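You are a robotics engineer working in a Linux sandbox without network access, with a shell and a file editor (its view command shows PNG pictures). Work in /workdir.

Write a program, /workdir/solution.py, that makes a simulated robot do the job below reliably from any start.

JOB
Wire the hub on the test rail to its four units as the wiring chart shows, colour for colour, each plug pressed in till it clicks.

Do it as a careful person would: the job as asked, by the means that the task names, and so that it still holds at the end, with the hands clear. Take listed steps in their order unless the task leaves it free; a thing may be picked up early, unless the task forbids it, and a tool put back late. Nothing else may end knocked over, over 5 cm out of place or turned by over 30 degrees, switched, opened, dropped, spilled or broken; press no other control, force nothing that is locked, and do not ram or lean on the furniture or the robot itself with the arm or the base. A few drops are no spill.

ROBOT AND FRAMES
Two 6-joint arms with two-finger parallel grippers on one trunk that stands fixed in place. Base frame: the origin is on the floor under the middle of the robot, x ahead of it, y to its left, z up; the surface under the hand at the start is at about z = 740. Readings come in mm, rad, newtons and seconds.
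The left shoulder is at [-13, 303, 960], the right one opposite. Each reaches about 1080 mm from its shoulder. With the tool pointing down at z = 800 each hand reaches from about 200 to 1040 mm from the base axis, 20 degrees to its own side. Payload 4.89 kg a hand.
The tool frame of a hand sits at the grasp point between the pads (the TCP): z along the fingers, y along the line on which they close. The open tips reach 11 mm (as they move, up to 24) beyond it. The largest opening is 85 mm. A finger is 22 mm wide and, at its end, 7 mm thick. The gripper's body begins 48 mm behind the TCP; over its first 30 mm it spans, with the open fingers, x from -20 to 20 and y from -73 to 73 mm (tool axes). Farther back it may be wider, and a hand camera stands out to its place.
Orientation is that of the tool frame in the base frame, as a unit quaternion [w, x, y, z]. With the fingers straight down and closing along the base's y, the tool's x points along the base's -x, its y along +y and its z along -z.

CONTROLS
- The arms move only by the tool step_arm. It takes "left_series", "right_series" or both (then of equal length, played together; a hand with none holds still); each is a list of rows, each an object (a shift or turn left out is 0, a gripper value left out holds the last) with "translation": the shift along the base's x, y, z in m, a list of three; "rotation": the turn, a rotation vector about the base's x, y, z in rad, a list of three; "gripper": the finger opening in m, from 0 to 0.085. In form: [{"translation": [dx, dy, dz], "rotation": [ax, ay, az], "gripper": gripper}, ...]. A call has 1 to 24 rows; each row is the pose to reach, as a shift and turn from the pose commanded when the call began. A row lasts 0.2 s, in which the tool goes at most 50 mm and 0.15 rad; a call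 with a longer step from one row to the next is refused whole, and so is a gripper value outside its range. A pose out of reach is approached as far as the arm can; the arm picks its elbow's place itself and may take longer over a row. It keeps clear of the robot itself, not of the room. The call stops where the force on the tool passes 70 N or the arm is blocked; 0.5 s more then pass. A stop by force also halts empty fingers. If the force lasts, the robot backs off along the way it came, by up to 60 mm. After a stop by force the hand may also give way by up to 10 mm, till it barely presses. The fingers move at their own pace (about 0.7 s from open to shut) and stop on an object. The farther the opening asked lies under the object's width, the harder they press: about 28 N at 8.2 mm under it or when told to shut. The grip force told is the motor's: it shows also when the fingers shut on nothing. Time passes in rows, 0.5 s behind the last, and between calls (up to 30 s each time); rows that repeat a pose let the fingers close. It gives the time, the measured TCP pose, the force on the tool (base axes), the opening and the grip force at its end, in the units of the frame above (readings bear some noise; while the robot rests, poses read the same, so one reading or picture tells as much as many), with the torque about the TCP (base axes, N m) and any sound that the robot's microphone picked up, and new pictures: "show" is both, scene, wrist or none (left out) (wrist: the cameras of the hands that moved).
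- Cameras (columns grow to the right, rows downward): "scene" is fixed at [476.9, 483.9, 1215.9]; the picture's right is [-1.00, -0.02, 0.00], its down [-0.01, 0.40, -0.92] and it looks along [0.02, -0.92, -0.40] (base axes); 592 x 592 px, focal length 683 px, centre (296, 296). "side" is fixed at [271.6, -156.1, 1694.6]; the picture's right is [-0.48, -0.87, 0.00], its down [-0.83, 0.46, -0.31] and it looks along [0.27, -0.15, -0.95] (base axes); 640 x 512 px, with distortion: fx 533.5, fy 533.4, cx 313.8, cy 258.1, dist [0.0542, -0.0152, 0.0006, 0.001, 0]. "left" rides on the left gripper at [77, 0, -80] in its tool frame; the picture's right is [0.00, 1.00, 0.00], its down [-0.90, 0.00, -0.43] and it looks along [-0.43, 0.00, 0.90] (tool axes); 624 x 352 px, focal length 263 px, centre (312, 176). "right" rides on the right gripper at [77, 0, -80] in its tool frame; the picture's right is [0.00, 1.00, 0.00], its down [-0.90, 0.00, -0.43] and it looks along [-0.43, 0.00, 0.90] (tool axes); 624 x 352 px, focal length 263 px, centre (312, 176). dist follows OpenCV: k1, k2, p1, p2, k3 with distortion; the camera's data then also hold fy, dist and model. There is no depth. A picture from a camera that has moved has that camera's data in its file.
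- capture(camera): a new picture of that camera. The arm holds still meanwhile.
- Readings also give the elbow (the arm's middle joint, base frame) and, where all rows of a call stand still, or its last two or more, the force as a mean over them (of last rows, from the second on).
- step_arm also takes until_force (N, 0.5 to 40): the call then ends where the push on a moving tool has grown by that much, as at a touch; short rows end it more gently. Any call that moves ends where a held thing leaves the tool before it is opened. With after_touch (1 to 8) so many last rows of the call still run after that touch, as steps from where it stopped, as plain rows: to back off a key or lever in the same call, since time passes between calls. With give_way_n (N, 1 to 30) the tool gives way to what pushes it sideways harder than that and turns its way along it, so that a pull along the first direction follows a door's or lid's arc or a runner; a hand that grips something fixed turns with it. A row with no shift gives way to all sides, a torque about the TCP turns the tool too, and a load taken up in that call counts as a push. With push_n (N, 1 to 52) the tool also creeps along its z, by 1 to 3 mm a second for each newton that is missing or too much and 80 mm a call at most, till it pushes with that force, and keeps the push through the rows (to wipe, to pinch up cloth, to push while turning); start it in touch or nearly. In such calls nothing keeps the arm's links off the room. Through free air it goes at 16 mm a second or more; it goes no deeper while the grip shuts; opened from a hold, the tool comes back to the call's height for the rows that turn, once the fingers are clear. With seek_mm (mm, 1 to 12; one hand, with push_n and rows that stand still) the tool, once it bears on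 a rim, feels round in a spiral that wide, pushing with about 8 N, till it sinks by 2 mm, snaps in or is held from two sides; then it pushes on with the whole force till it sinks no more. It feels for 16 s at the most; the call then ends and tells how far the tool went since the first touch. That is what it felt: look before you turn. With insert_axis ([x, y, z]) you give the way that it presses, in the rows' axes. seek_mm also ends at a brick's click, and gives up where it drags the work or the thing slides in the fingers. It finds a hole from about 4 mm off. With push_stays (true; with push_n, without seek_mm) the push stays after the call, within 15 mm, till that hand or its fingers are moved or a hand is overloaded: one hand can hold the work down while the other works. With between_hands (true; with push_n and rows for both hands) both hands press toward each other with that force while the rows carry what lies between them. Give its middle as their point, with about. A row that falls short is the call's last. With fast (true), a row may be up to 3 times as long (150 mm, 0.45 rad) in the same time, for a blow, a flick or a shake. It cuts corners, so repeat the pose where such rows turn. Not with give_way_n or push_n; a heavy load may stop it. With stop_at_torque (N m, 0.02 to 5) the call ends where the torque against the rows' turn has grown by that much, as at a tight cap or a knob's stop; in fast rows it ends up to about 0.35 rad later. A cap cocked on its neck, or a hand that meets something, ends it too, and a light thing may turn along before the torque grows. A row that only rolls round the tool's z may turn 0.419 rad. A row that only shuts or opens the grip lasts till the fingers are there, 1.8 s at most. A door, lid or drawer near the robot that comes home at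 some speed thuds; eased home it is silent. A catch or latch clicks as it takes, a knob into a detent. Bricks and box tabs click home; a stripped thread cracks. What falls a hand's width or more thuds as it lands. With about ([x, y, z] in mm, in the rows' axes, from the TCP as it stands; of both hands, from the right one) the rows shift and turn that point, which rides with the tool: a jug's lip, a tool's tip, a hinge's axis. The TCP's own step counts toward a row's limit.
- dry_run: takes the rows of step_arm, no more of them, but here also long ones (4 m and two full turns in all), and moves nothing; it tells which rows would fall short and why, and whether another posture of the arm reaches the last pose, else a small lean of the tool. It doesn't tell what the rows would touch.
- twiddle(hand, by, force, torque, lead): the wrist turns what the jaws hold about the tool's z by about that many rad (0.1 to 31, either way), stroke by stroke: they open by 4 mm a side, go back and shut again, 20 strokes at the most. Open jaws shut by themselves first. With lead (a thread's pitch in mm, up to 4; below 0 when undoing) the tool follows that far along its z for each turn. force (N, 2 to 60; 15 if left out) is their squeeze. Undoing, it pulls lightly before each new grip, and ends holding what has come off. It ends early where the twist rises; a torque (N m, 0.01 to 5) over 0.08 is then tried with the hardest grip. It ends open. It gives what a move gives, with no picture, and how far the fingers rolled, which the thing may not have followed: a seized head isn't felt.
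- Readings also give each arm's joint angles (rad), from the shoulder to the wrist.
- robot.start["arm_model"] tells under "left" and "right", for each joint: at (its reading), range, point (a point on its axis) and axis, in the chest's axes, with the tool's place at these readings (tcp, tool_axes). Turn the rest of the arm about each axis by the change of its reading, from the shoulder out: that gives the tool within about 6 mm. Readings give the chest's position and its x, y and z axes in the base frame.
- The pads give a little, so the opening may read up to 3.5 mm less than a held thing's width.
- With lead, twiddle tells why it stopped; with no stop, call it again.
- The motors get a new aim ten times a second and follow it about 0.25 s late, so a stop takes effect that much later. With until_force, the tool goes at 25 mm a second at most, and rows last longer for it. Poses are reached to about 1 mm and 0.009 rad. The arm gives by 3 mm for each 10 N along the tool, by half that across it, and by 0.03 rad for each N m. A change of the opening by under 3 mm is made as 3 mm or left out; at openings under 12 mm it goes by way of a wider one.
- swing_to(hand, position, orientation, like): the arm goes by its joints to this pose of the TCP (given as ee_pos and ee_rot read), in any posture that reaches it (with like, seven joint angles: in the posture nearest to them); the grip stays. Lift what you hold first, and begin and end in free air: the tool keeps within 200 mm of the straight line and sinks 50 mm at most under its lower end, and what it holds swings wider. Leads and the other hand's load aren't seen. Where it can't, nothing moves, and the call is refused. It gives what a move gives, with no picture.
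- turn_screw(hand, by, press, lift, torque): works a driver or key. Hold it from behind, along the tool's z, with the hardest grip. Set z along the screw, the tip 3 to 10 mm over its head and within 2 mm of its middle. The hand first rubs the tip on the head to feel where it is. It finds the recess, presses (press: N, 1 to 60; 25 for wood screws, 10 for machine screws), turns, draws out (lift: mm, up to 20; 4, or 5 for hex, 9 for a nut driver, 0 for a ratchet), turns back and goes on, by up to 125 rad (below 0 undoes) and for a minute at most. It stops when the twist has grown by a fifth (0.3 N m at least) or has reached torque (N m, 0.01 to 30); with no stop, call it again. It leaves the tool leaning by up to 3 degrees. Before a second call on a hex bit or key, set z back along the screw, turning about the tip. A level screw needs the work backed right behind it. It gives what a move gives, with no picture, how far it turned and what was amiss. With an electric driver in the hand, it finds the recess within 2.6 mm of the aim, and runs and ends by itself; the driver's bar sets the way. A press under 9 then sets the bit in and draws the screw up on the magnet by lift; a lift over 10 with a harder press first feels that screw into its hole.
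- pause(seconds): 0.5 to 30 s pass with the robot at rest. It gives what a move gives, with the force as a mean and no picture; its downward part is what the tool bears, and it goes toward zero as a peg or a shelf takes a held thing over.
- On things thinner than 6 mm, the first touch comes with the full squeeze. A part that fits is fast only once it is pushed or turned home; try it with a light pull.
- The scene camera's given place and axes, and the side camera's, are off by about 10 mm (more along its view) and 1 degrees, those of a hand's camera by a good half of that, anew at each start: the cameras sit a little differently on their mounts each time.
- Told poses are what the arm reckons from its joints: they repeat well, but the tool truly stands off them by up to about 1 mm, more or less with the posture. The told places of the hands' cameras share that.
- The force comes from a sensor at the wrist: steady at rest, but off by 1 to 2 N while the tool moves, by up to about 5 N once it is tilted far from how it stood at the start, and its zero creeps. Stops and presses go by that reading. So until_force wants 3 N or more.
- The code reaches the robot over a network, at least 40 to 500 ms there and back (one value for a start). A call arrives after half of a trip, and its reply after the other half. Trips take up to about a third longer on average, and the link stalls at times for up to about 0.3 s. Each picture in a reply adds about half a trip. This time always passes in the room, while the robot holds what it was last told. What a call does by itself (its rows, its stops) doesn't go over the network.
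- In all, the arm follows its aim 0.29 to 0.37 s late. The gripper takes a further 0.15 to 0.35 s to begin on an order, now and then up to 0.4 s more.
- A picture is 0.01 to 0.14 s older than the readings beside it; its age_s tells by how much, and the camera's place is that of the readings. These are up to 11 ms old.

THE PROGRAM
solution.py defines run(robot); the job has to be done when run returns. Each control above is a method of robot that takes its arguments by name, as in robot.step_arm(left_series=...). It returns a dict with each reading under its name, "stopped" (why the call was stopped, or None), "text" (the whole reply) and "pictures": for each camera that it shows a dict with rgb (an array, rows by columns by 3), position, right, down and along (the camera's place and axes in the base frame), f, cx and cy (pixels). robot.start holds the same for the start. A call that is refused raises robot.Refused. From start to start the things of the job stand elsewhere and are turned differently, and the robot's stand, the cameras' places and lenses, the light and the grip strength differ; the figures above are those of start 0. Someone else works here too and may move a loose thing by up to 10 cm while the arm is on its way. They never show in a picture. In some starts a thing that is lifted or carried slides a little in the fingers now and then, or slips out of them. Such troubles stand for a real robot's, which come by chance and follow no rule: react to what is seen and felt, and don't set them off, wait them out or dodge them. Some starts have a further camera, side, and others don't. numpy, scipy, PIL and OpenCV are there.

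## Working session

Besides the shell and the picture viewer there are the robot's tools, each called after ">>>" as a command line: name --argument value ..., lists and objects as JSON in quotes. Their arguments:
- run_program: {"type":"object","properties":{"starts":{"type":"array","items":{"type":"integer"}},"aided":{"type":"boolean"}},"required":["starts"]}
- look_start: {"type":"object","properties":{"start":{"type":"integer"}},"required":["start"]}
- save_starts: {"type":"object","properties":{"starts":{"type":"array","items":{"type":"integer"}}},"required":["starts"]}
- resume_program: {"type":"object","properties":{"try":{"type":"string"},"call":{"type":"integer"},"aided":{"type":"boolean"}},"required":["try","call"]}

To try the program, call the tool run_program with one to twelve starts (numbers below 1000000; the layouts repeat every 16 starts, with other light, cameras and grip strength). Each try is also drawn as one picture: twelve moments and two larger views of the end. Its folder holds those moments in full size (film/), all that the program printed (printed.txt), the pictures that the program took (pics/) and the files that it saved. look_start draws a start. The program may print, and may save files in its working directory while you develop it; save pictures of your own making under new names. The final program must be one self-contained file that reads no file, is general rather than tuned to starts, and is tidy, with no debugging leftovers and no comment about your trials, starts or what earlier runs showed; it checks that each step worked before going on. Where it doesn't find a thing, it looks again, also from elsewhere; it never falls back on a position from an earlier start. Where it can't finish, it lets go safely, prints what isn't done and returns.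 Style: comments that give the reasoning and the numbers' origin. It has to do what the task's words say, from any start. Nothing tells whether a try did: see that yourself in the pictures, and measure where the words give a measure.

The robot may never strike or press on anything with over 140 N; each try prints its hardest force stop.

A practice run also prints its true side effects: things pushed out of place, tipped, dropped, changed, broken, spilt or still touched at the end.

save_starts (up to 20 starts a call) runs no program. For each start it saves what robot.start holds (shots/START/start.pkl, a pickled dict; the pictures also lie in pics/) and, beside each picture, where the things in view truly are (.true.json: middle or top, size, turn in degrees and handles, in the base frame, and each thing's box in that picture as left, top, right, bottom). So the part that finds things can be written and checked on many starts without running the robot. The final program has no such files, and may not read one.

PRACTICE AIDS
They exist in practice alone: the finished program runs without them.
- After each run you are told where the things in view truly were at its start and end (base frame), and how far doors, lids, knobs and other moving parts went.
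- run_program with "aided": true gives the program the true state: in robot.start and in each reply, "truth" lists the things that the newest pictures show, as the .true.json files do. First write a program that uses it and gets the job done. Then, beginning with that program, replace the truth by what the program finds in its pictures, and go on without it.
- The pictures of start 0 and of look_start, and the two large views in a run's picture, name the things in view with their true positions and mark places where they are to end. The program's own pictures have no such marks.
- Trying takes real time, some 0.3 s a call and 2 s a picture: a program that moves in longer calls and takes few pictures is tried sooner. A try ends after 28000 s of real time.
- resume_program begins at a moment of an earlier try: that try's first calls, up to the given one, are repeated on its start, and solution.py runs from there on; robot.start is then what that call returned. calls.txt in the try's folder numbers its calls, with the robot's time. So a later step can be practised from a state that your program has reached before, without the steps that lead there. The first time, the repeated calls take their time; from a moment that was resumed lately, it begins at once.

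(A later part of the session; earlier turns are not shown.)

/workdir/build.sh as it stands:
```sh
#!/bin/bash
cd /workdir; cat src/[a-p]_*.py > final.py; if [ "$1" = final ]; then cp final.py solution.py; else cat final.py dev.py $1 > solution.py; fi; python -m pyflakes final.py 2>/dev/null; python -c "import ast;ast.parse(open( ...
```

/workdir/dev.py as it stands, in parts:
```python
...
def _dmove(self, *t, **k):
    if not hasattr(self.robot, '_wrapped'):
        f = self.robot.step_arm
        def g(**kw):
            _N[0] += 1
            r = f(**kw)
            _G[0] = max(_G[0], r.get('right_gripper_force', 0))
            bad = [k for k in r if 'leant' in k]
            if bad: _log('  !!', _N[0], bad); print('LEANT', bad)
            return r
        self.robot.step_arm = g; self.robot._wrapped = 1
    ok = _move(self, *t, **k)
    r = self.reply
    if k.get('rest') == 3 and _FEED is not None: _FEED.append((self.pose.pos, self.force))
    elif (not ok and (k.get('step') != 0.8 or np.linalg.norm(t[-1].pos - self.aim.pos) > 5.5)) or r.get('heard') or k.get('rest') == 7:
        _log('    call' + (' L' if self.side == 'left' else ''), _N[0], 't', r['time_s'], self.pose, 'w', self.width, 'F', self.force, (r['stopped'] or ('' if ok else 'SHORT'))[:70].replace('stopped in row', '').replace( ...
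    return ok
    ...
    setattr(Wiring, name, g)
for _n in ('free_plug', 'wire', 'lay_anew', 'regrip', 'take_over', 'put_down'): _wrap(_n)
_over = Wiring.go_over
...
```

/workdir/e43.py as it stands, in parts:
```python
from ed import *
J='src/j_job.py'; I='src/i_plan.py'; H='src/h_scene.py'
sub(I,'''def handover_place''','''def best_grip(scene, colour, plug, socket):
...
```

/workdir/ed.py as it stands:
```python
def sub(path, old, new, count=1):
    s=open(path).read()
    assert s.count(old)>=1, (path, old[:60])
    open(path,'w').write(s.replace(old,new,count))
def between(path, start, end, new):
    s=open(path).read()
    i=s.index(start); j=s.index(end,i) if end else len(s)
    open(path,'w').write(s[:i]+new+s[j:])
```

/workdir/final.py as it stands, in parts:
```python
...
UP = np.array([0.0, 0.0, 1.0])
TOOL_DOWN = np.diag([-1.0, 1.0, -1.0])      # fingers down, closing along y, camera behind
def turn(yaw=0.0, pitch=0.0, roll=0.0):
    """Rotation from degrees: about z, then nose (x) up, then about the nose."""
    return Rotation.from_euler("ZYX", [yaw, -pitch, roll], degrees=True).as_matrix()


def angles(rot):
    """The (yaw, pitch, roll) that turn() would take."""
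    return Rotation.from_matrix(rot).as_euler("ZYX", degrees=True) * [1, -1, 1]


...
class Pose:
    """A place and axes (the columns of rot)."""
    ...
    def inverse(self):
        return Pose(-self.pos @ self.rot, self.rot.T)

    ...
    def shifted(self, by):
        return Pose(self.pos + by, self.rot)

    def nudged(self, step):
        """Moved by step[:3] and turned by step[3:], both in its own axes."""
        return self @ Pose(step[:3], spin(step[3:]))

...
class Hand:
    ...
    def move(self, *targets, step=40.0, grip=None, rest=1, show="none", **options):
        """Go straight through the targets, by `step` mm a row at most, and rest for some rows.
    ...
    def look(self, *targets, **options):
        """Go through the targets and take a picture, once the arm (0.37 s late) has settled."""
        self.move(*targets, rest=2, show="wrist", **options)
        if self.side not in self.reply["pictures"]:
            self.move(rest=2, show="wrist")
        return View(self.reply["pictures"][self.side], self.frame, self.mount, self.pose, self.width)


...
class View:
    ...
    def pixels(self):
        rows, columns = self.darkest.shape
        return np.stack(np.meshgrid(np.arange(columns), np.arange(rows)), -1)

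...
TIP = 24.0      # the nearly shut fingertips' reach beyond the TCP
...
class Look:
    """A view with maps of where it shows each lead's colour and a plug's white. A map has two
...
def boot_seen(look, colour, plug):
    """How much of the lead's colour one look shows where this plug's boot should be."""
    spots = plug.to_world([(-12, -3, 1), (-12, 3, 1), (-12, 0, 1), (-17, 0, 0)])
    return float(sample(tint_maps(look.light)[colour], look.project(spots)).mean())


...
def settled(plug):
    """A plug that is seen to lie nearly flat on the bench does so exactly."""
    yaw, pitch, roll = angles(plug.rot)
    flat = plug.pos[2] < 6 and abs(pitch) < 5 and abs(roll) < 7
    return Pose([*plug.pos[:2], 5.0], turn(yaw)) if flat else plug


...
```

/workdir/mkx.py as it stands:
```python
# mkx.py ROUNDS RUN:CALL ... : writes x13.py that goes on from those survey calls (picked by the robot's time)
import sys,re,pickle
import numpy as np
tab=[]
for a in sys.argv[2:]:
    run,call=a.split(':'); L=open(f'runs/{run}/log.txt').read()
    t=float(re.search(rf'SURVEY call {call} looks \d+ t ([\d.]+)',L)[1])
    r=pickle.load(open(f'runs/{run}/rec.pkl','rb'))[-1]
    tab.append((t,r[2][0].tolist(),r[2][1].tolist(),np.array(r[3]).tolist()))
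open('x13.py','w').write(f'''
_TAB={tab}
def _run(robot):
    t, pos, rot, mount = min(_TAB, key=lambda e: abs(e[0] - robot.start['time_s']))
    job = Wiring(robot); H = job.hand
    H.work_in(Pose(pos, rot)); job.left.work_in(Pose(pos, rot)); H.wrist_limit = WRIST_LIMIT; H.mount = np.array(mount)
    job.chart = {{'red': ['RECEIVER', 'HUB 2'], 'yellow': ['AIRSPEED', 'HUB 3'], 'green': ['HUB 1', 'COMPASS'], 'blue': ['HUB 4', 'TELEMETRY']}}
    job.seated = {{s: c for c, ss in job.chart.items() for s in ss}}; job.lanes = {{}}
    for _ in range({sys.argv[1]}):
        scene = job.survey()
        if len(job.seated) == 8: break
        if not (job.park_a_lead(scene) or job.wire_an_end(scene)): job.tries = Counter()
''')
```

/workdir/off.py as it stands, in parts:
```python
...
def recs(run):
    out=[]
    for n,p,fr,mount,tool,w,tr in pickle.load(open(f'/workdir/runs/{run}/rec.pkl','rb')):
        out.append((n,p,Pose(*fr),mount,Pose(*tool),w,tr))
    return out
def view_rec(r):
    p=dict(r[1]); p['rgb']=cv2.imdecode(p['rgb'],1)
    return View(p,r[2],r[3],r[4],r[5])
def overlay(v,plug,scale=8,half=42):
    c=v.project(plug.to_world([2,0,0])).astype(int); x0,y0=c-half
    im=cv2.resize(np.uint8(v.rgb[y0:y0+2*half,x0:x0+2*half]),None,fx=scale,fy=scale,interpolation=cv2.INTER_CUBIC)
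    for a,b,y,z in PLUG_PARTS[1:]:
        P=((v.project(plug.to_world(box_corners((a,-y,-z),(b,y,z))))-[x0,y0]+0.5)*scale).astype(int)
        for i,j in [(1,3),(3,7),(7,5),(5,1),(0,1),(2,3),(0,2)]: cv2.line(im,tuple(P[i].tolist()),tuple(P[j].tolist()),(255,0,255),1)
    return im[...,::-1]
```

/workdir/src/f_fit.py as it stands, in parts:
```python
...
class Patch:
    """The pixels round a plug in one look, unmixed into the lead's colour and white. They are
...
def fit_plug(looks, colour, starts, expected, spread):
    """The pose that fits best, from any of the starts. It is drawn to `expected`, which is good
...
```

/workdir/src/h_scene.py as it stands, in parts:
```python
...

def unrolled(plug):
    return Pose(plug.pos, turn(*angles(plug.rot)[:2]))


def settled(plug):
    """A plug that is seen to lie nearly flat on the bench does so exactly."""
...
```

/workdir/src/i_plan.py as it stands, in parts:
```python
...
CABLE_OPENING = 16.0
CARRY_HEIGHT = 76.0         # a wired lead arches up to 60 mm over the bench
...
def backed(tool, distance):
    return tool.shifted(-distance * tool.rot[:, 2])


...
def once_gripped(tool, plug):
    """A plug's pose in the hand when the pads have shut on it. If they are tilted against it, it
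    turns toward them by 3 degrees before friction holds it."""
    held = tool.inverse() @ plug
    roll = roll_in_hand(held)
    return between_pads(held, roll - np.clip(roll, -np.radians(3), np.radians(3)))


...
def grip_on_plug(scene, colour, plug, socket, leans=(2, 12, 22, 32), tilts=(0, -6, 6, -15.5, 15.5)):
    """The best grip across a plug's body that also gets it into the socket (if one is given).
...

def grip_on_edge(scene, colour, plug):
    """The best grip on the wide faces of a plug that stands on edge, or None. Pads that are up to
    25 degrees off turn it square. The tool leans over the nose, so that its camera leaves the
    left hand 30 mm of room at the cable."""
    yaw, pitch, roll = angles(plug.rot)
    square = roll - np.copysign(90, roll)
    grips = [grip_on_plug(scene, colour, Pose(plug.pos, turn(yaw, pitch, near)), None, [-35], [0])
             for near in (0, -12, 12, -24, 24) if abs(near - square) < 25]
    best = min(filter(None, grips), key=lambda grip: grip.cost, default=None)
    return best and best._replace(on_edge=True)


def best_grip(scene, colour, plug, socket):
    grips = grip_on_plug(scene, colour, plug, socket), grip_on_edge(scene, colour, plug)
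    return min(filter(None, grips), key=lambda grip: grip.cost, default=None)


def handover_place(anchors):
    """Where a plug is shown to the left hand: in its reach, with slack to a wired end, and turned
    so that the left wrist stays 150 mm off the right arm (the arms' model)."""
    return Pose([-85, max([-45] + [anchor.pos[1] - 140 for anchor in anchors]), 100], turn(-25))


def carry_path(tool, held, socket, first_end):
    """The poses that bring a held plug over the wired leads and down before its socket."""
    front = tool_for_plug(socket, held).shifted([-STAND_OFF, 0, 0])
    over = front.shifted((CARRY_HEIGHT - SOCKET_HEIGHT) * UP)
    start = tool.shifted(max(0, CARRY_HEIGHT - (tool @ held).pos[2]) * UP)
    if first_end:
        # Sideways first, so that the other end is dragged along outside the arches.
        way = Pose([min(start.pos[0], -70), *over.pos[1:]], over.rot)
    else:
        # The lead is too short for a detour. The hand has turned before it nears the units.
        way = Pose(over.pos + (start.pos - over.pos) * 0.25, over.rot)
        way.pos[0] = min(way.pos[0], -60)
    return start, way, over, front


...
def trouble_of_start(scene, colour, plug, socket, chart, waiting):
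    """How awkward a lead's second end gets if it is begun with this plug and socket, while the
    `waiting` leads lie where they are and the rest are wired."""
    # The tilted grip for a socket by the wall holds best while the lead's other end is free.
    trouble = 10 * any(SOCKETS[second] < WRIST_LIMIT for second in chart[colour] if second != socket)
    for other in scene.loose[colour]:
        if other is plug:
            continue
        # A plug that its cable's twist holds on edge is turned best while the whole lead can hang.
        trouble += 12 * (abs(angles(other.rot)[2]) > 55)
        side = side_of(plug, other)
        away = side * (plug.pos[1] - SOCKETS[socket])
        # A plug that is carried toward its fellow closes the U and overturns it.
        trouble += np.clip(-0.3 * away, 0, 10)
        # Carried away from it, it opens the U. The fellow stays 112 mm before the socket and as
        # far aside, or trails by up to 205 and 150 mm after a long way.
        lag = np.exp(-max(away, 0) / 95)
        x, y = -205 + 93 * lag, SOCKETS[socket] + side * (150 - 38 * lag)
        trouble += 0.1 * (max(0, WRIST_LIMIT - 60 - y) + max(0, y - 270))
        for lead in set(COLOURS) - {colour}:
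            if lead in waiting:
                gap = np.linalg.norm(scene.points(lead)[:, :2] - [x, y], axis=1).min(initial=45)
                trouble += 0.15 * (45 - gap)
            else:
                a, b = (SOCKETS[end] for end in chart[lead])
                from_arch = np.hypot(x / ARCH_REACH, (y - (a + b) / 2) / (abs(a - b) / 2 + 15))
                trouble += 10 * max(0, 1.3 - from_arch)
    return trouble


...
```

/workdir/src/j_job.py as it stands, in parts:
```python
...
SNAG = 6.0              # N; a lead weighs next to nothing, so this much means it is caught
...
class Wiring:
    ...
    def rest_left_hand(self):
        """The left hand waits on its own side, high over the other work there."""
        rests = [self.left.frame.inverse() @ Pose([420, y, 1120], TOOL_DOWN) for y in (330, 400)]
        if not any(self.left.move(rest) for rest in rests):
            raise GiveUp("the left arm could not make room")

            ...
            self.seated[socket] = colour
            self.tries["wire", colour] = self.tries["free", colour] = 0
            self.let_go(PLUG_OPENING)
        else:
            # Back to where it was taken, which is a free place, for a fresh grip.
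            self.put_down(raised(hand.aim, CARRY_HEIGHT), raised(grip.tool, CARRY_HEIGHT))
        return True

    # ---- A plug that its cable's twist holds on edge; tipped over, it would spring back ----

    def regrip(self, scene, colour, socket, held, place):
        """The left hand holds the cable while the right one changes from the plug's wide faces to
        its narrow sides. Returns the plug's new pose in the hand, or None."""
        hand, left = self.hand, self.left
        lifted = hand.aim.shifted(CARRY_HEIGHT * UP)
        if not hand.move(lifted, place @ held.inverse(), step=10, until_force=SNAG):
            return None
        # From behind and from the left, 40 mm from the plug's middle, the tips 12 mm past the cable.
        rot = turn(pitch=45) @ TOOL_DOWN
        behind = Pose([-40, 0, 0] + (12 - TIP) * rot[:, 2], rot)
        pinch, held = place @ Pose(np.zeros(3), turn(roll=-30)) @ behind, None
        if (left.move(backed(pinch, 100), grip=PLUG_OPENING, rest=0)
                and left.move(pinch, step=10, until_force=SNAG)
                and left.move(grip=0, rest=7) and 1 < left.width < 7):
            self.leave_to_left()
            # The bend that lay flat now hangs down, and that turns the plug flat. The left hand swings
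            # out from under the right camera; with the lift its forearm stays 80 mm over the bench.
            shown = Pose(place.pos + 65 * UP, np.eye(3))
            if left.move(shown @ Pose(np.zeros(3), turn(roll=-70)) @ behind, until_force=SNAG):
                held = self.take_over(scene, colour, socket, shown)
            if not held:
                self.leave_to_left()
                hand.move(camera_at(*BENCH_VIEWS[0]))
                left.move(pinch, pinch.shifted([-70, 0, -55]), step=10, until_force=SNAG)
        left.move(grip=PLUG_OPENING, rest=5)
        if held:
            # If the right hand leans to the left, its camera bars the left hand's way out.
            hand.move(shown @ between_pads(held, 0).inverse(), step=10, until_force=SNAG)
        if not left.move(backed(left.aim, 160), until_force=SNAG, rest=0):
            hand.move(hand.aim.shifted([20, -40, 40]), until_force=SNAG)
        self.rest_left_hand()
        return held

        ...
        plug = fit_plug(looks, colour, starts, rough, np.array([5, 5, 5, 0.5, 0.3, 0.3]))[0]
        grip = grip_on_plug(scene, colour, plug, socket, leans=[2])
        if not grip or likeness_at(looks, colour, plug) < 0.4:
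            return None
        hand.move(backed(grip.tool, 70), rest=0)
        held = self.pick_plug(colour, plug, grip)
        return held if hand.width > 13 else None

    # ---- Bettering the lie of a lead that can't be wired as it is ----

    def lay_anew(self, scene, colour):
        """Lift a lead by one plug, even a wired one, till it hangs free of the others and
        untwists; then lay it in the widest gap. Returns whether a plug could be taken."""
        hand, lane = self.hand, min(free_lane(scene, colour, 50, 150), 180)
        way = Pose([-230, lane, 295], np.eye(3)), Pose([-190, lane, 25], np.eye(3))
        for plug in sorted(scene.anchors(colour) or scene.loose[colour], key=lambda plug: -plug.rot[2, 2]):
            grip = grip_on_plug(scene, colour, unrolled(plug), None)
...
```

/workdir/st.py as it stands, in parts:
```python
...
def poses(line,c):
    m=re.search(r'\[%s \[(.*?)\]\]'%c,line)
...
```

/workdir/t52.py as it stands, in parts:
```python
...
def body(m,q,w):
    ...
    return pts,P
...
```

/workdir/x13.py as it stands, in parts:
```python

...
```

```bash
cd /workdir && python - <<'E'
from ed import *
between('src/j_job.py','    # ---- A plug that its cable','    # ---- Bettering the lie','''    def regrip(self, scene, colour, socket, held, place):
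        """A plug that its cable's twist holds on edge would spring back if it were tipped over.
        So the left hand takes it by the nose and gives it a quarter turn between the right hand's
        opened fingers. Returns the plug's new pose in the hand, or None."""
        hand, left = self.hand, self.left
        lifted = hand.aim.shifted(CARRY_HEIGHT * UP)
        if not hand.move(lifted, place @ held.inverse(), step=10, until_force=SNAG):
            return None
        plug, held = hand.pose @ held, None
        grip = grip_on_plug(scene, colour, plug, socket, leans=[2])
        # From the front, with the tips 1.5 mm short of the body.
        pinch = plug @ Pose([9.5 + TIP, 0, 0], turn(180, 90) @ TOOL_DOWN)
        if (grip and left.move(backed(pinch, 70), grip=CABLE_OPENING, rest=0)
                and left.move(backed(pinch, 15), step=10, until_force=SNAG)
                and left.move(pinch, step=2, until_force=SNAG)
                and left.move(grip=0, rest=7) and 3 < left.width < 11):     # the nose is 6 mm thick
            hand.move(grip=30, rest=5)
            left.move(pinch.nudged([0, 0, 0, 0, 0, -np.pi / 2]))
            hand.move(grip.tool, step=3)
            hand.move(grip=0, rest=7)
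            held = once_gripped(hand.pose, plug)
        left.move(grip=CABLE_OPENING, rest=5)
        left.move(backed(left.aim, 70), step=15, rest=0)
        self.rest_left_hand()
        return held if hand.width > 13 else None

''')
between('src/i_plan.py','def grip_on_edge','def best_grip','''def grip_on_edge(scene, colour, plug):
    """The best grip on the wide faces of a plug that stands on edge, or None. Pads that are up to
    25 degrees off turn it square."""
    yaw, pitch, roll = angles(plug.rot)
    square = roll - np.copysign(90, roll)
    grips = [grip_on_plug(scene, colour, Pose(plug.pos, turn(yaw, pitch, near)), None, [2, 12], [0])
             for near in (0, -12, 12, -24, 24) if abs(near - square) < 25]
    best = min(filter(None, grips), key=lambda grip: grip.cost, default=None)
    return best and best._replace(on_edge=True)


''')
between('src/i_plan.py','def handover_place','def carry_path','''def handover_place(anchors):
    """Where a plug is held out to the left hand: with slack to a wired end, and the nose up and to
    the left. By the arms' model they then keep 100 mm off each other and off the bench."""
    y = np.clip(max([0] + [anchor.pos[1] + 130 for anchor in anchors]), 20, 220)
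    return Pose([-170, y, 110], turn(75, 30))


''')
sub('src/i_plan.py','''        # A plug that its cable's twist holds on edge is turned best while the whole lead can hang.
        trouble += 12 * (abs(angles(other.rot)[2]) > 55)
''','')
sub('dev.py',"'regrip', 'take_over', ","'regrip', ")
sub('dev.py','''    r = self.reply
    if k.get('rest') == 3''','''    r = self.reply
    if self.side == 'left' and k.get('rest') in (5, 7) and globals().get('_SNAP'): self.fellow.look()
    if k.get('rest') == 3''')
E
grep -n "^SURVEY\|>regrip" runs/045_start102/log.txt | cut -c1-90 | sed -n 18,40p;  grep -n "^SURVEY\|>regrip" runs/045_start246/log.txt | cut -c1-90 | tail -6
```

```text
100: >regrip 445  red HUB 2 <-2.0,0.0,16.7|0,34,0> <-85.0,-45.0,100.0|-25,-0,0>
106:SURVEY call 481 looks 163 t 1299.30 cpu 4 seated 4  
114:SURVEY call 516 looks 172 t 1384.00 cpu 3 seated 5  
119:SURVEY call 535 looks 179 t 1434.50 cpu 3 seated 5  
139:SURVEY call 633 looks 195 t 1641.20 cpu 2 seated 6  
144:SURVEY call 653 looks 202 t 1687.80 cpu 3 seated 6  
149: >regrip 661  blue TELEMETRY <-4.0,0.0,20.2|0,36,0> <-85.0,-45.0,100.0|-25,-0,0>
153:SURVEY call 690 looks 213 t 1807.10 cpu 3 seated 6  
158: >regrip 698  blue TELEMETRY <-5.9,0.0,22.8|0,36,0> <-85.0,-45.0,100.0|-25,-0,0>
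168:SURVEY call 744 looks 226 t 1958.10 cpu 2 seated 7  
173:SURVEY call 764 looks 233 t 2007.00 cpu 3 seated 7  
178: >regrip 772  blue HUB 4 <-4.4,0.0,20.1|0,36,0> <-85.0,-45.0,100.0|-25,-0,0>
182:SURVEY call 801 looks 244 t 2125.80 cpu 2 seated 7  
187:SURVEY call 820 looks 251 t 2172.20 cpu 3 seated 7  
192: >regrip 828  blue HUB 4 <-3.3,0.0,19.0|0,35,0> <-85.0,-45.0,100.0|-25,-0,0>
198:SURVEY call 864 looks 263 t 2306.70 cpu 2 seated 7  
203:SURVEY call 883 looks 270 t 2354.00 cpu 3 seated 7  
208: >regrip 891  blue HUB 4 <-1.6,0.0,17.0|0,35,0> <-85.0,-45.0,100.0|-25,-0,0>
214:SURVEY call 927 looks 282 t 2488.30 cpu 2 seated 7  
219:SURVEY call 946 looks 289 t 2538.60 cpu 3 seated 7  
224: >regrip 954  blue HUB 4 <-1.9,0.0,17.7|0,33,0> <-85.0,-45.0,100.0|-25,-0,0>
227:SURVEY call 969 looks 297 t 2608.50 cpu 2 seated 7  
232:SURVEY call 988 looks 304 t 2658.50 cpu 2 seated 7  
69:SURVEY call 307 looks 96 t 749.10 cpu 3 seated 5  
77:SURVEY call 339 looks 105 t 819.60 cpu 3 seated 6  
82: >regrip 347  blue TELEMETRY <-1.8,0.0,18.4|0,36,0> <-85.0,-45.0,100.0|-25,-0,0>
92:SURVEY call 394 looks 118 t 968.00 cpu 2 seated 7  
97:SURVEY call 414 looks 125 t 1015.50 cpu 2 seated 7  
105:SURVEY call 447 looks 134 t 1086.60 cpu 2 seated 8  
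```

```bash
cd /workdir && python mkx.py 4 045_start246:339 045_start102:764 && echo "_SNAP=1" >> x13.py && ./build.sh x13.py
```

```text
(no output)
```

>>> resume_program --try "045_start246" --call 339 --aided true

```text
start 246: the program ran to its end; ended at 1050 s after 99 calls; force stops 0; side effects: none; picture: runs/046_start246/film.png
truly, at the start (base frame, mm): red signal lead middle [549.0, -304.0, 744.0]; red lead plug middle [640.0, -308.0, 745.0], turned -110.0 degrees; red lead plug middle [636.0, -357.0, 745.0], turned -111.0 degrees; yellow signal lead middle [497.0, -68.0, 743.0]; yellow lead plug middle [594.0, -61.0, 745.0], turned -100.0 degrees; yellow lead plug middle [585.0, -108.0, 745.0], turned -100.0 degrees; green signal lead middle [455.0, -440.0, 743.0]; green lead plug middle [535.0, -387.0, 745.0], turned -71.0 degrees; green lead plug middle [551.0, -432.0, 745.0], turned -71.0 degrees; blue signal lead middle [532.0, -246.0, 746.0]; blue lead plug middle [623.0, -235.0, 746.0], turned -93.0 degrees; blue lead plug middle [595.0, -187.0, 749.0], turned 172.0 degrees; tail servo middle [587.0, 78.0, 762.0], turned 0.0 degrees; tail servo middle [587.0, 130.0, 762.0], turned 0.0 degrees; servo arm middle [487.0, 181.0, 759.0], turned -90.0 degrees; thumb nut middle [487.0, 235.0, 764.0], turned -90.0 degrees
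truly, at the end (base frame, mm): red signal lead middle [606.0, -151.0, 772.0]; red lead plug middle [679.0, -252.0, 794.0], turned -92.0 degrees; red lead plug middle [679.0, -65.0, 794.0], turned -89.0 degrees; yellow signal lead middle [607.0, -216.0, 779.0]; yellow lead plug middle [678.0, -286.0, 794.0], turned -95.0 degrees; yellow lead plug middle [679.0, -145.0, 794.0], turned -90.0 degrees; green signal lead middle [595.0, -308.0, 783.0]; green lead plug middle [679.0, -219.0, 794.0], turned -88.0 degrees; green lead plug middle [679.0, -395.0, 794.0], turned -90.0 degrees; blue signal lead middle [603.0, -402.0, 795.0]; blue lead plug middle [679.0, -321.0, 794.0], turned 91.0 degrees; blue lead plug middle [679.0, -475.0, 794.0], turned -91.0 degrees; wiring chart middle [852.0, -311.0, 873.0], turned -93.0 degrees; servo arm middle [487.0, 289.0, 759.0], turned -90.0 degrees; thumb nut middle [487.0, 235.0, 764.0], turned -90.0 degrees; clamp bar middle [487.0, 385.0, 746.0], turned -90.0 degrees
```

```bash
cd /workdir && cut -c1-260 runs/046_start246/log.txt; cat > t63.py <<'E'
exec(open('off.py').read())
import sys
R=recs(sys.argv[1]); ims=[]
for k in map(int,sys.argv[2:]):
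    im=cv2.imdecode(R[k][1]['rgb'],1)[...,::-1]
    ims.append(cv2.resize(im[90:300,212:412],None,fx=2.5,fy=2.5,interpolation=cv2.INTER_CUBIC))
cv2.imwrite('v/a.png',np.hstack(ims))
E
python -c "
exec(open('off.py').read())
print([(i,r[0]) for i,r in enumerate(recs('046_start246'))][5:20])"
```

```text
SURVEY call 14 looks 0 t 850.70 cpu 8 seated 6 LOST 
   [b [<-170.2,184.0,5.0|-14,-0,0> <-180.0,149.7,8.7|-6,6,75>]]
 >wire 14  blue <-180.0,149.7,8.7|-6,6,75> TELEMETRY G(0.1 <-189.0,150.6,25.6|-6,8,0> EDGE)
    call 23 t 871.60 <-188.1,150.7,24.8|-6,8,0> w 10.10 F [-0.3, 0.5, -0.1]  
  =pick_plug 23 <-6.5,1.9,17.0|-0,1,-71>
 >regrip 23  blue TELEMETRY <-6.5,0.0,17.0|0,1,0> <-170.0,20.0,110.0|75,30,0>
    call L 29 t 894.00 <-162.6,48.2,127.6|-105,60,-0> w 4.30 F [0.9, 0.5, 1.0]  
    call 33 t 905.30 <-181.8,5.1,126.5|76,32,-16> w 16.60 F [-2.2, 2.4, 1.2]  
 <regrip <-6.3,0.4,23.8|0,-2,-12>
  =carry 39 True
  =line_up 40 [<-6.3,0.3,23.6|0,-1,-12> <-14.8,-200.3,77.2|0,1,-12>]
  =press 52 CLICK -6.2:2 -5.5:5 -5.4:7 -3.8:10 -3.5:10 -2.5:14 -0.8:12 0.9:12 yz [0.1, -0.7] [0.0, 0.4] w 15.50
SURVEY call 63 looks 17 t 974.00 cpu 2 seated 7  
   [b [<-170.0,-132.7,5.6|130,-8,3>]]
 >wire 63  blue <-170.0,-132.7,5.6|130,-8,3> HUB 4 G(0.1 <-166.3,-135.7,26.0|130,-6,2>)
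    call 72 t 994.40 <-167.1,-135.0,25.0|130,-6,2> w 15.10 F [0.3, 1.1, 0.9]  
  =pick_plug 72 <-6.4,0.0,19.0|0,-3,0>
  =carry 74 True
  =line_up 75 [<-7.9,0.1,19.2|0,0,0> <-15.8,-51.0,73.5|0,-0,0>]
  =press 88 CLICK -5.4:4 -5.0:6 -4.6:10 -3.3:12 -2.9:14 -2.4:18 -1.9:21 1.4:16 yz [0.6, -0.4] [-0.3, -2.2] w 14.80
SURVEY call 99 looks 26 t 1050.00 cpu 2 seated 8  
  
END real 116.67 MB 356 grip [40.30]
[(5, 7), (6, 8), (7, 9), (8, 10), (9, 11), (10, 12), (11, 13), (12, 14), (13, 18), (14, 29), (15, 35), (16, 40), (17, 57), (18, 58), (19, 59)]
```

```bash
cd /workdir && python t63.py 046_start246 14 15 16
```

```text
(no output)
```

View /workdir/v/a.png

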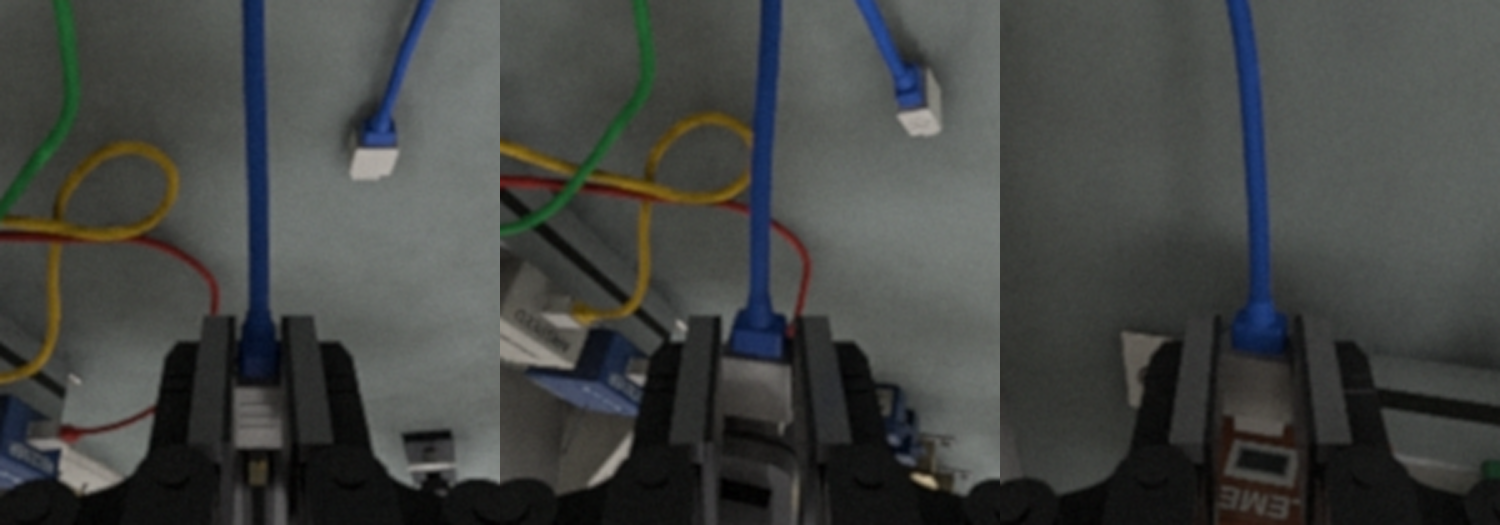

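```bash
cd /workdir && python - <<'E'
from ed import *
sub('src/j_job.py','''and 3 < left.width < 11):     # the nose is 6 mm thick''','''and 2 < left.width < 11):     # the nose is 5 mm thick''')
E
./build.sh x13.py
```

```text
(no output)
```

>>> resume_program --try "045_start102" --call 764 --aided true

```text
start 102: the program ran to its end; ended at 2229 s after 89 calls; force stops 0; side effects: none; picture: runs/047_start102/film.png
truly, at the start (base frame, mm): red signal lead middle [549.0, -304.0, 744.0]; red lead plug middle [640.0, -308.0, 745.0], turned -110.0 degrees; red lead plug middle [636.0, -357.0, 745.0], turned -111.0 degrees; yellow signal lead middle [497.0, -68.0, 743.0]; yellow lead plug middle [594.0, -61.0, 745.0], turned -100.0 degrees; yellow lead plug middle [585.0, -108.0, 745.0], turned -100.0 degrees; green signal lead middle [455.0, -440.0, 743.0]; green lead plug middle [535.0, -387.0, 745.0], turned -71.0 degrees; green lead plug middle [551.0, -432.0, 745.0], turned -71.0 degrees; blue signal lead middle [532.0, -246.0, 746.0]; blue lead plug middle [623.0, -235.0, 746.0], turned -93.0 degrees; blue lead plug middle [595.0, -187.0, 749.0], turned 172.0 degrees; tail servo middle [587.0, 78.0, 762.0], turned 0.0 degrees; tail servo middle [587.0, 130.0, 762.0], turned 0.0 degrees; servo arm middle [487.0, 181.0, 759.0], turned -90.0 degrees; thumb nut middle [487.0, 235.0, 764.0], turned -90.0 degrees
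truly, at the end (base frame, mm): red signal lead middle [602.0, -167.0, 781.0]; red lead plug middle [679.0, -65.0, 794.0], turned -88.0 degrees; red lead plug middle [679.0, -252.0, 794.0], turned -91.0 degrees; yellow signal lead middle [612.0, -221.0, 778.0]; yellow lead plug middle [679.0, -286.0, 794.0], turned -95.0 degrees; yellow lead plug middle [679.0, -145.0, 794.0], turned -88.0 degrees; green signal lead middle [602.0, -301.0, 768.0]; green lead plug middle [679.0, -219.0, 794.0], turned -90.0 degrees; green lead plug middle [679.0, -394.0, 794.0], turned -92.0 degrees; blue signal lead middle [595.0, -398.0, 775.0]; blue lead plug middle [679.0, -321.0, 794.0], turned -90.0 degrees; blue lead plug middle [679.0, -475.0, 794.0], turned 90.0 degrees; wiring chart middle [852.0, -311.0, 873.0], turned -93.0 degrees; servo arm middle [487.0, 289.0, 759.0], turned -90.0 degrees; thumb nut middle [487.0, 235.0, 764.0], turned -90.0 degrees; clamp bar middle [487.0, 385.0, 746.0], turned -90.0 degrees
```

```bash
cd /workdir && cut -c1-260 runs/047_start102/log.txt
```

```text
SURVEY call 14 looks 0 t 2040.90 cpu 6 seated 7 LOST 
   [b [<-172.2,-113.8,9.1|96,-2,-65>]]
 >wire 14  blue <-172.2,-113.8,9.1|96,-2,-65> HUB 4 G(0.1 <-167.6,-120.2,27.7|96,0,12> EDGE)
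  =pick_plug 18 None
SURVEY call 29 looks 14 t 2078.50 cpu 3 seated 7  
   [b [<-172.2,-114.0,9.0|96,-1,-64>]]
 >wire 29  blue <-172.2,-114.0,9.0|96,-1,-64> HUB 4 G(0.1 <-167.5,-120.6,27.8|96,1,12> EDGE)
  =pick_plug 33 None
SURVEY call 44 looks 22 t 2115.70 cpu 3 seated 7  
   [b [<-172.3,-113.9,9.1|96,-1,-64>]]
 >free_plug 44  blue <-172.3,-113.9,9.1|96,-1,-64>
 >drag 45 G(0.6 <-166.3,-157.1,26.3|-78,15,0>)
    call 51 t 2135.20 <-165.9,-157.2,25.8|-78,15,-0> w 2.80 F [-1.7, -0.6, -1.0]  
SURVEY call 64 looks 29 t 2167.90 cpu 3 seated 7  
   [b [<-224.2,-100.2,6.8|91,-4,-17>]]
 >wire 64  blue <-224.2,-100.2,6.8|91,-4,-17> HUB 4 G(0.2 <-230.5,-106.3,28.9|92,-2,-17>)
    call 73 t 2190.20 <-229.7,-106.3,27.4|92,-2,-17> w 15.20 F [0.7, -1.7, 0.2]  
  =pick_plug 73 <-6.9,0.0,21.3|0,-0,0>
  =carry 75 True
  =line_up 76 [<-7.3,-0.2,21.0|0,2,0> <-14.8,-50.8,75.4|0,-2,0>]
  =press 86 CLICK -6.8:3 -6.3:6 -5.9:10 -4.8:9 -3.9:12 -0.5:7 yz [0.1, 0.2] [0.6, 0.3] w 14.80
END real 107.23 MB 356 grip [39.40]
```

```bash
cd /workdir && sed -n 1,108p src/f_fit.py | sed -n '45,108p'; cat > t64.py <<'E'
exec(open('off.py').read())
R=recs('047_start102'); ims=[]
for k,plug in [(13,Pose([-172.2,-113.8,9.1],turn(96,-2,-65))),(21,Pose([-172.2,-114.0,9.0],turn(96,-1,-64)))]:
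    look=Look(view_rec(R[k]))
    now=settled(fit_plug([look],'blue',[plug],plug,np.array([3,3,.1,.02,.02,.04]))[0])
    print(R[k][0],now.pos.round(1),angles(now.rot).round(),boot_seen(look,'blue',now),boot_seen(look,'blue',plug))
    ims+=[overlay(look.view,plug,6),overlay(look.view,now,6)]
cv2.imwrite('v/a.png',np.hstack(ims[:3]))
E
python t64.py | tail
```

```text
        per_mm = look.view.focal / np.linalg.norm(pose.pos - look.eye)
        mask = np.zeros(look.clear.shape, np.uint8)
        cv2.fillConvexPoly(mask, look.view.outline(pose.to_world(PLUG_CORNERS)), 1)
        margin = round(3 + 3 * per_mm)
        mask = cv2.dilate(mask, cv2.getStructuringElement(cv2.MORPH_ELLIPSE, (2 * margin + 1,) * 2))
        self.pixels = np.argwhere(mask)[:, ::-1]
        unmix = np.linalg.pinv(np.transpose([PAINT[colour], WHITE]))
        self.values = np.float32(unmix @ look.light[mask > 0].T)
        cell = self.pixels / (3.0 + 2 * per_mm)
        corners = [np.floor(cell) + corner for corner in itertools.product((0, 1), (0, 1))]
        knots = np.unique(np.concatenate(corners), axis=0)
        self.smooth = np.float32(np.prod(np.maximum(1 - abs(cell[:, None] - knots), 0), axis=-1))
        self.ramps = np.float32((self.pixels - look.project(pose.pos)) / (8 * per_mm))
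        # The shades' usual values, and how firmly (in pixels' worth) they are held to them: six
        # coloured faces, six white ones, six ramps over the body's faces, and the background.
        counts = (6, 6, 6, len(knots))
        self.usual = np.float32(np.repeat([[0.8, 0, 0, 0], [0, 0.75, 0, 0.6]], counts, axis=1))
        self.hold = np.float32(np.repeat([[2, 100, 100, 0.1], [20, 1, 3, 0.05]], counts, axis=1))

    def equations(self, poses):
        """The misfit at poses[0] and its least-squares equations for steps to the other poses."""
        faces = draw_plug(self.view, poses, self.pixels)
        free = 1 - faces.sum(axis=2)
        faces = np.dstack([faces, faces[..., 6:9] * self.ramps[:, :1], faces[..., 6:9] * self.ramps[:, 1:]])
        basis = np.hstack([faces[0], free[0, :, None] * self.smooth])
        misfit, matrix, gradient = 0, 0, 0
        for values, usual, hold in zip(self.values, self.usual, self.hold):
            weight = np.ones(len(basis), np.float32)
            for _ in range(2):
                weighted = basis.T * weight
                normal = np.linalg.inv(weighted @ basis + np.diag(hold))
                shades = normal @ (weighted @ values + hold * usual)
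                rest = values - basis @ shades
                weight = 1 / (1 + (rest / 0.15) ** 2)
            slopes = (faces[1:] - faces[0]) @ shades[:18] + (free[1:] - free[0]) * (self.smooth @ shades[18:])
            taken_up = (basis @ (normal @ (weighted @ slopes.T))).T        # by a change of the shades
            misfit += -0.15 ** 2 * np.log(weight).sum() + hold @ (shades - usual) ** 2
            matrix += ((slopes - taken_up) * weight) @ slopes.T
            gradient += (slopes * weight) @ rest
        return misfit, matrix, gradient


def fit_plug(looks, colour, starts, expected, spread):
    """The pose that fits best, from any of the starts. It is drawn to `expected`, which is good
    to `spread` (mm and rad, in the plug's axes). Returns the pose and its misfit per pixel."""
    patches = [Patch(look, colour, expected) for look in looks]
    probe = np.array([0.1, 0.1, 0.1, 0.01, 0.01, 0.01])
    pull = 0.05 * (probe / spread) ** 2     # 0.05 is about the misfit that noise and shading add
    results = []
    for pose in starts:
        for _ in range(12):
            poses = [pose] + [pose.nudged(step) for step in np.diag(probe)]
            misfit, matrix, gradient = map(sum, zip(*(patch.equations(poses) for patch in patches)))
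            off = pose.inverse() @ expected
            off = np.concatenate([off.pos, Rotation.from_matrix(off.rot).as_rotvec()]) / probe
            step = np.linalg.solve(matrix + np.diag(pull + 5e-5), gradient + pull * off)
            pose = pose.nudged(step * probe * min(1.4, 20 / (abs(step).max() + 1e-9)))
            in_bench = -1 - pose.to_world(PLUG_CORNERS)[:, 2].min()
            pose = pose.shifted(max(0, in_bench) * UP)
            if abs(step).max() < 0.3:
                break
        results.append((misfit + pull @ off ** 2, pose))
    misfit, pose = min(results, key=lambda result: result[0])
    return pose, misfit / sum(len(patch.pixels) for patch in patches)
18 [-178.2  -99.6    8.2] [ 90.   2. -65.] 0.0 0.957245945930481
33 [-178.2  -99.8    8.3] [ 90.   3. -64.] 0.0 0.9369028806686401
```

View /workdir/v/a.png

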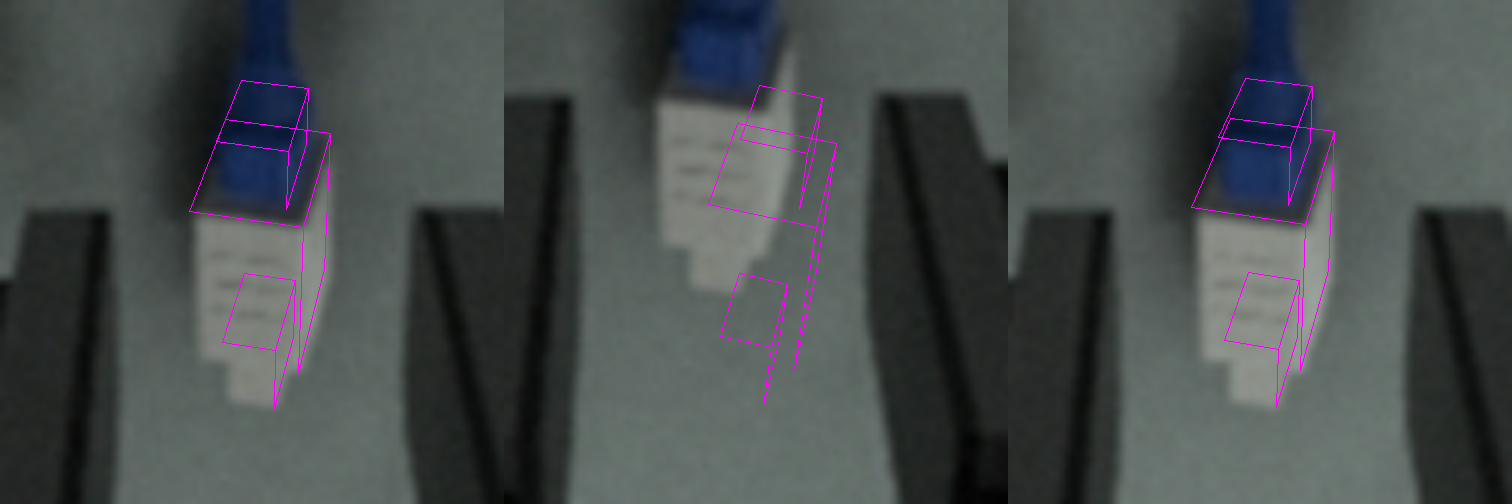

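```bash
cd /workdir && sed -n 1,44p src/f_fit.py; cat > t64.py <<'E'
exec(open('off.py').read())
R=recs('047_start102'); ims=[]
eq=Patch.equations
def deq(self,poses):
    o=eq(self,poses); print(poses[0].pos.round(1),angles(poses[0].rot).round(1),round(float(o[0]),2),len(self.pixels),np.diag(o[1]).round(4)); return o
Patch.equations=deq
for k,plug in [(13,Pose([-172.2,-113.8,9.1],turn(96,-2,-65)))]:
    look=Look(view_rec(R[k]))
    now=settled(fit_plug([look],'blue',[plug],plug,np.array([3,3,.1,.02,.02,.04]))[0])
    P=Patch(look,'blue',plug)
    im=np.zeros(look.clear.shape+(3,),np.uint8); im[P.pixels[:,1],P.pixels[:,0],0]=np.clip(P.values[0]*200,0,255); im[P.pixels[:,1],P.pixels[:,0],1]=np.clip(P.values[1]*200,0,255)
    print(look.light.shape, np.percentile(P.values[1],[5,50,95]))
    x0,y0=P.pixels.min(0); x1,y1=P.pixels.max(0)
    cv2.imwrite('v/a.png',cv2.resize(im[y0:y1,x0:x1],None,fx=6,fy=6,interpolation=0))
E
python t64.py | tail -20; sed -n 56,90p src/e_leads.py
```

```text
# ---------------------------------------------------------------------------------------------
# A plug's exact pose, by drawing it over the pictures till the drawing fits
# ---------------------------------------------------------------------------------------------

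def draw_plug(view, poses, pixels):
    """For each pose, the share of each pixel that each of the plug's 12 near faces covers."""
    eye = poses[0].to_local(view.camera.pos)
    quads, facing = [], []
    for part, (back, front, half_y, half_z) in enumerate(PLUG_PARTS):
        middle, half = np.array([(back + front) / 2, 0, 0]), np.array([(front - back) / 2, half_y, half_z])
        # The sleeve is round: a box that is turned to face the camera has the same outline.
        axes = turn(roll=np.degrees(np.arctan2(-eye[1], eye[2]))) if part == 0 else np.eye(3)
        toward = (eye - middle) @ axes
        for axis in range(3):
            corners = np.roll([[1, -1, -1], [1, 1, -1], [1, 1, 1], [1, -1, 1]], axis, axis=1) * half
            corners[:, axis] *= 1 if toward[axis] > 0 else -1
            quads.append(corners @ axes.T + middle)
            facing.append(abs(toward[axis]) > half[axis])
    quads = np.float32([view.project(pose.to_world(quads)) for pose in poses])
    sides = np.roll(quads, -1, axis=2) - quads
    inward = sides[..., ::-1] * np.float32([1, -1]) / (np.linalg.norm(sides, axis=-1, keepdims=True) + 1e-6)
    inward *= np.sign(np.sum(inward * (quads.mean(axis=2, keepdims=True) - quads), -1, keepdims=True))
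    depth = inward @ np.float32(pixels.T) - np.sum(inward * quads, -1, keepdims=True)
    edge = np.tanh(depth / 0.95) / 2        # an edge is blurred over about two pixels
    faces = np.maximum(edge[:, :, 0] + edge[:, :, 2], 0) * np.maximum(edge[:, :, 1] + edge[:, :, 3], 0)
    faces = (faces * np.float32(facing)[:, None]).reshape(len(poses), 4, 3, -1)
    # The parts stand in a row, so those nearer to the camera along it hide the others.
    free = np.ones((len(poses), 1, len(pixels)), np.float32)
    for part in np.argsort(np.maximum(PLUG_PARTS[:, 0] - eye[0], eye[0] - PLUG_PARTS[:, 1])):
        cover = np.minimum(faces[:, part].sum(axis=1, keepdims=True), 1)
        faces[:, part] *= free
        free = free * (1 - cover)
    return faces.reshape(len(poses), 12, -1).transpose(0, 2, 1)


class Patch:
    """The pixels round a plug in one look, unmixed into the lead's colour and white. They are
    explained by evenly shaded faces over a background that is smooth on a coarse grid, so
    shadows and clutter do little harm."""

    def __init__(self, look, colour, pose):
        self.view = look.view
[-172.2 -113.8    9.1] [ 96.  -2. -65.] 9.26 2612 [0.09   0.0526 0.2608 0.0534 0.385  0.1324]
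[-173.  -112.9    8. ] [ 96.6  -1.5 -64.7] 7.41 2612 [0.0892 0.0521 0.2489 0.0519 0.3433 0.1297]
[-173.4 -112.2    7.9] [ 96.3  -0.8 -64.5] 9.52 2612 [0.0666 0.0377 0.2043 0.0449 0.2725 0.0865]
[-173.8 -111.2    7.8] [ 95.7   0.  -64. ] 13.92 2612 [0.0591 0.0309 0.1565 0.0361 0.2199 0.0649]
[-174.2 -110.2    7.9] [ 95.    0.2 -63.8] 19.44 2612 [0.0511 0.0242 0.1589 0.0332 0.2319 0.0493]
[-174.7 -108.9    7.9] [ 94.4   0.6 -64. ] 24.49 2612 [0.0479 0.0208 0.1381 0.0307 0.2135 0.0462]
[-175.2 -107.6    8. ] [ 93.9   1.2 -64.4] 28.12 2612 [0.0449 0.0178 0.1349 0.0273 0.2128 0.0439]
[-175.7 -106.2    8.1] [ 93.4   1.7 -64.8] 33.01 2612 [0.0362 0.0147 0.117  0.0215 0.1879 0.0443]
[-176.3 -104.8    8.1] [ 92.9   1.9 -64.8] 38.51 2612 [0.0279 0.0111 0.0879 0.0178 0.1359 0.0396]
[-176.8 -103.4    8.1] [ 92.3   2.2 -64.8] 43.02 2612 [0.0155 0.0061 0.0773 0.0208 0.1085 0.0193]
[-177.3 -102.1    8.2] [ 91.5   2.5 -64.9] 44.0 2612 [0.0133 0.0049 0.0852 0.0268 0.136  0.0147]
[-177.8 -100.8    8.2] [ 90.5   2.6 -65. ] 43.84 2612 [0.0135 0.0046 0.0864 0.0372 0.1467 0.0151]
(352, 624, 3) [-0.01952611  0.58565301  1.01699352]
    """A view with maps of where it shows each lead's colour and a plug's white. A map has two
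    layers: the share seen (0 to 1), and whether the pixel can tell anything at all."""

    def __init__(self, view):
        self.view, self.project, self.eye = view, view.project, view.camera.pos
        self.clear = np.ones_like(view.darkest)     # not hidden by the fingers
        tiers = gripper_tiers(view.opening)
        for side, ((low, x, y), (high, _, _)) in itertools.product((-1, 1), zip(tiers[:-1], tiers[1:])):
            finger = box_corners((-x, side * view.opening / 2, TIP - high), (x, side * y, TIP - low))
            cv2.fillConvexPoly(self.clear, view.outline(view.tool.to_world(finger)), 0)
        # The units (from 38 mm up) and the chart behind them have the leads' colours too.
        self.before_rail = self.clear * (view.on_level(view.pixels, 38)[..., 0] < -1)
        on_bench = (self.before_rail > 0) & in_work_area(view.on_level(view.pixels, 0))
        if on_bench.sum() < 2000:
            on_bench[:len(on_bench) // 3] = True
        self.light = view.rgb / np.median(view.rgb[on_bench], axis=0).astype(np.float32)

    @cached_property
    def tints(self):
        return {colour: np.dstack([tint * self.before_rail, self.before_rail])
                for colour, tint in tint_maps(self.light).items()}

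    @cached_property
    def white(self):
        """Brighter, in all channels, than the bench nearby (the arm casts wide shadows)."""
        darkest = self.light.min(axis=-1)
        nearby = cv2.medianBlur(np.uint8(np.clip(np.where(self.before_rail, darkest, 1) * 100, 0, 255)), 61)
        share = np.clip((darkest * 100 / np.maximum(nearby, 40) - 1.05) / 0.25, 0, 1)
        return np.float32(np.dstack([share * self.clear, self.clear]))


def in_work_area(points):
    return np.all((points[..., :2] > WORK_AREA[0]) & (points[..., :2] < WORK_AREA[1]), -1)
```

```bash
cd /workdir && python - <<'E'
from ed import *
sub('src/f_fit.py','''    to `spread` (mm and rad, in the plug's axes). Returns the pose and its misfit per pixel."""''','''    to `spread` (mm and rad; along the nose, across it and up). Returns it and its misfit per pixel."""''')
sub('src/f_fit.py','''    pull = 0.05 * (probe / spread) ** 2     # 0.05 is about the misfit that noise and shading add
''','''    axes = np.kron(np.eye(2), expected.rot.T @ unrolled(expected).rot)
    pull = 0.05 * axes * (probe / spread) ** 2 @ axes.T     # noise and shading add about 0.05 of misfit
''')
sub('src/f_fit.py','''np.linalg.solve(matrix + np.diag(pull + 5e-5), gradient + pull * off)''','''np.linalg.solve(matrix + pull + 5e-5 * np.eye(6), gradient + pull @ off)''')
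sub('src/f_fit.py','''misfit + pull @ off ** 2''','''misfit + off @ pull @ off''')
sub('src/h_scene.py','''def unrolled(plug):
    return Pose(plug.pos, turn(*angles(plug.rot)[:2]))


''','')
sub('src/f_fit.py','''def fit_plug(''','''def unrolled(plug):
    return Pose(plug.pos, turn(*angles(plug.rot)[:2]))


def fit_plug(''')
E
python t64.py | tail -20 | cut -c1-120
```

```text
[-172.2 -113.8    9.1] [ 96.  -2. -65.] 9.26 2612 [0.09   0.0526 0.2608 0.0534 0.385  0.1324]
[-172.7 -113.9    9.1] [ 97.   -1.8 -64.7] 7.38 2612 [0.0984 0.0591 0.2747 0.0561 0.3912 0.1451]
(352, 624, 3) [-0.01952611  0.58565301  1.01699352]
```

```bash
cd /workdir && ./build.sh x13.py
```

```text
(no output)
```

>>> resume_program --try "045_start102" --call 764 --aided true

```text
start 102: the program ran to its end; ended at 2162 s after 59 calls; force stops 0; side effects: none; picture: runs/048_start102/film.png
truly, at the start (base frame, mm): red signal lead middle [549.0, -304.0, 744.0]; red lead plug middle [640.0, -308.0, 745.0], turned -110.0 degrees; red lead plug middle [636.0, -357.0, 745.0], turned -111.0 degrees; yellow signal lead middle [497.0, -68.0, 743.0]; yellow lead plug middle [594.0, -61.0, 745.0], turned -100.0 degrees; yellow lead plug middle [585.0, -108.0, 745.0], turned -100.0 degrees; green signal lead middle [455.0, -440.0, 743.0]; green lead plug middle [535.0, -387.0, 745.0], turned -71.0 degrees; green lead plug middle [551.0, -432.0, 745.0], turned -71.0 degrees; blue signal lead middle [532.0, -246.0, 746.0]; blue lead plug middle [623.0, -235.0, 746.0], turned -93.0 degrees; blue lead plug middle [595.0, -187.0, 749.0], turned 172.0 degrees; tail servo middle [587.0, 78.0, 762.0], turned 0.0 degrees; tail servo middle [587.0, 130.0, 762.0], turned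 0.0 degrees; servo arm middle [487.0, 181.0, 759.0], turned -90.0 degrees; thumb nut middle [487.0, 235.0, 764.0], turned -90.0 degrees
truly, at the end (base frame, mm): red signal lead middle [602.0, -167.0, 781.0]; red lead plug middle [679.0, -65.0, 794.0], turned -88.0 degrees; red lead plug middle [679.0, -252.0, 794.0], turned -91.0 degrees; yellow signal lead middle [612.0, -221.0, 778.0]; yellow lead plug middle [679.0, -286.0, 794.0], turned -95.0 degrees; yellow lead plug middle [679.0, -145.0, 794.0], turned -88.0 degrees; green signal lead middle [602.0, -301.0, 768.0]; green lead plug middle [679.0, -219.0, 794.0], turned -90.0 degrees; green lead plug middle [679.0, -394.0, 794.0], turned -92.0 degrees; blue signal lead middle [595.0, -398.0, 775.0]; blue lead plug middle [679.0, -321.0, 794.0], turned -89.0 degrees; blue lead plug middle [679.0, -475.0, 794.0], turned 89.0 degrees; wiring chart middle [852.0, -311.0, 873.0], turned -93.0 degrees; servo arm middle [487.0, 289.0, 759.0], turned -90.0 degrees; thumb nut middle [487.0, 235.0, 764.0], turned -90.0 degrees; clamp bar middle [487.0, 385.0, 746.0], turned -90.0 degrees
```

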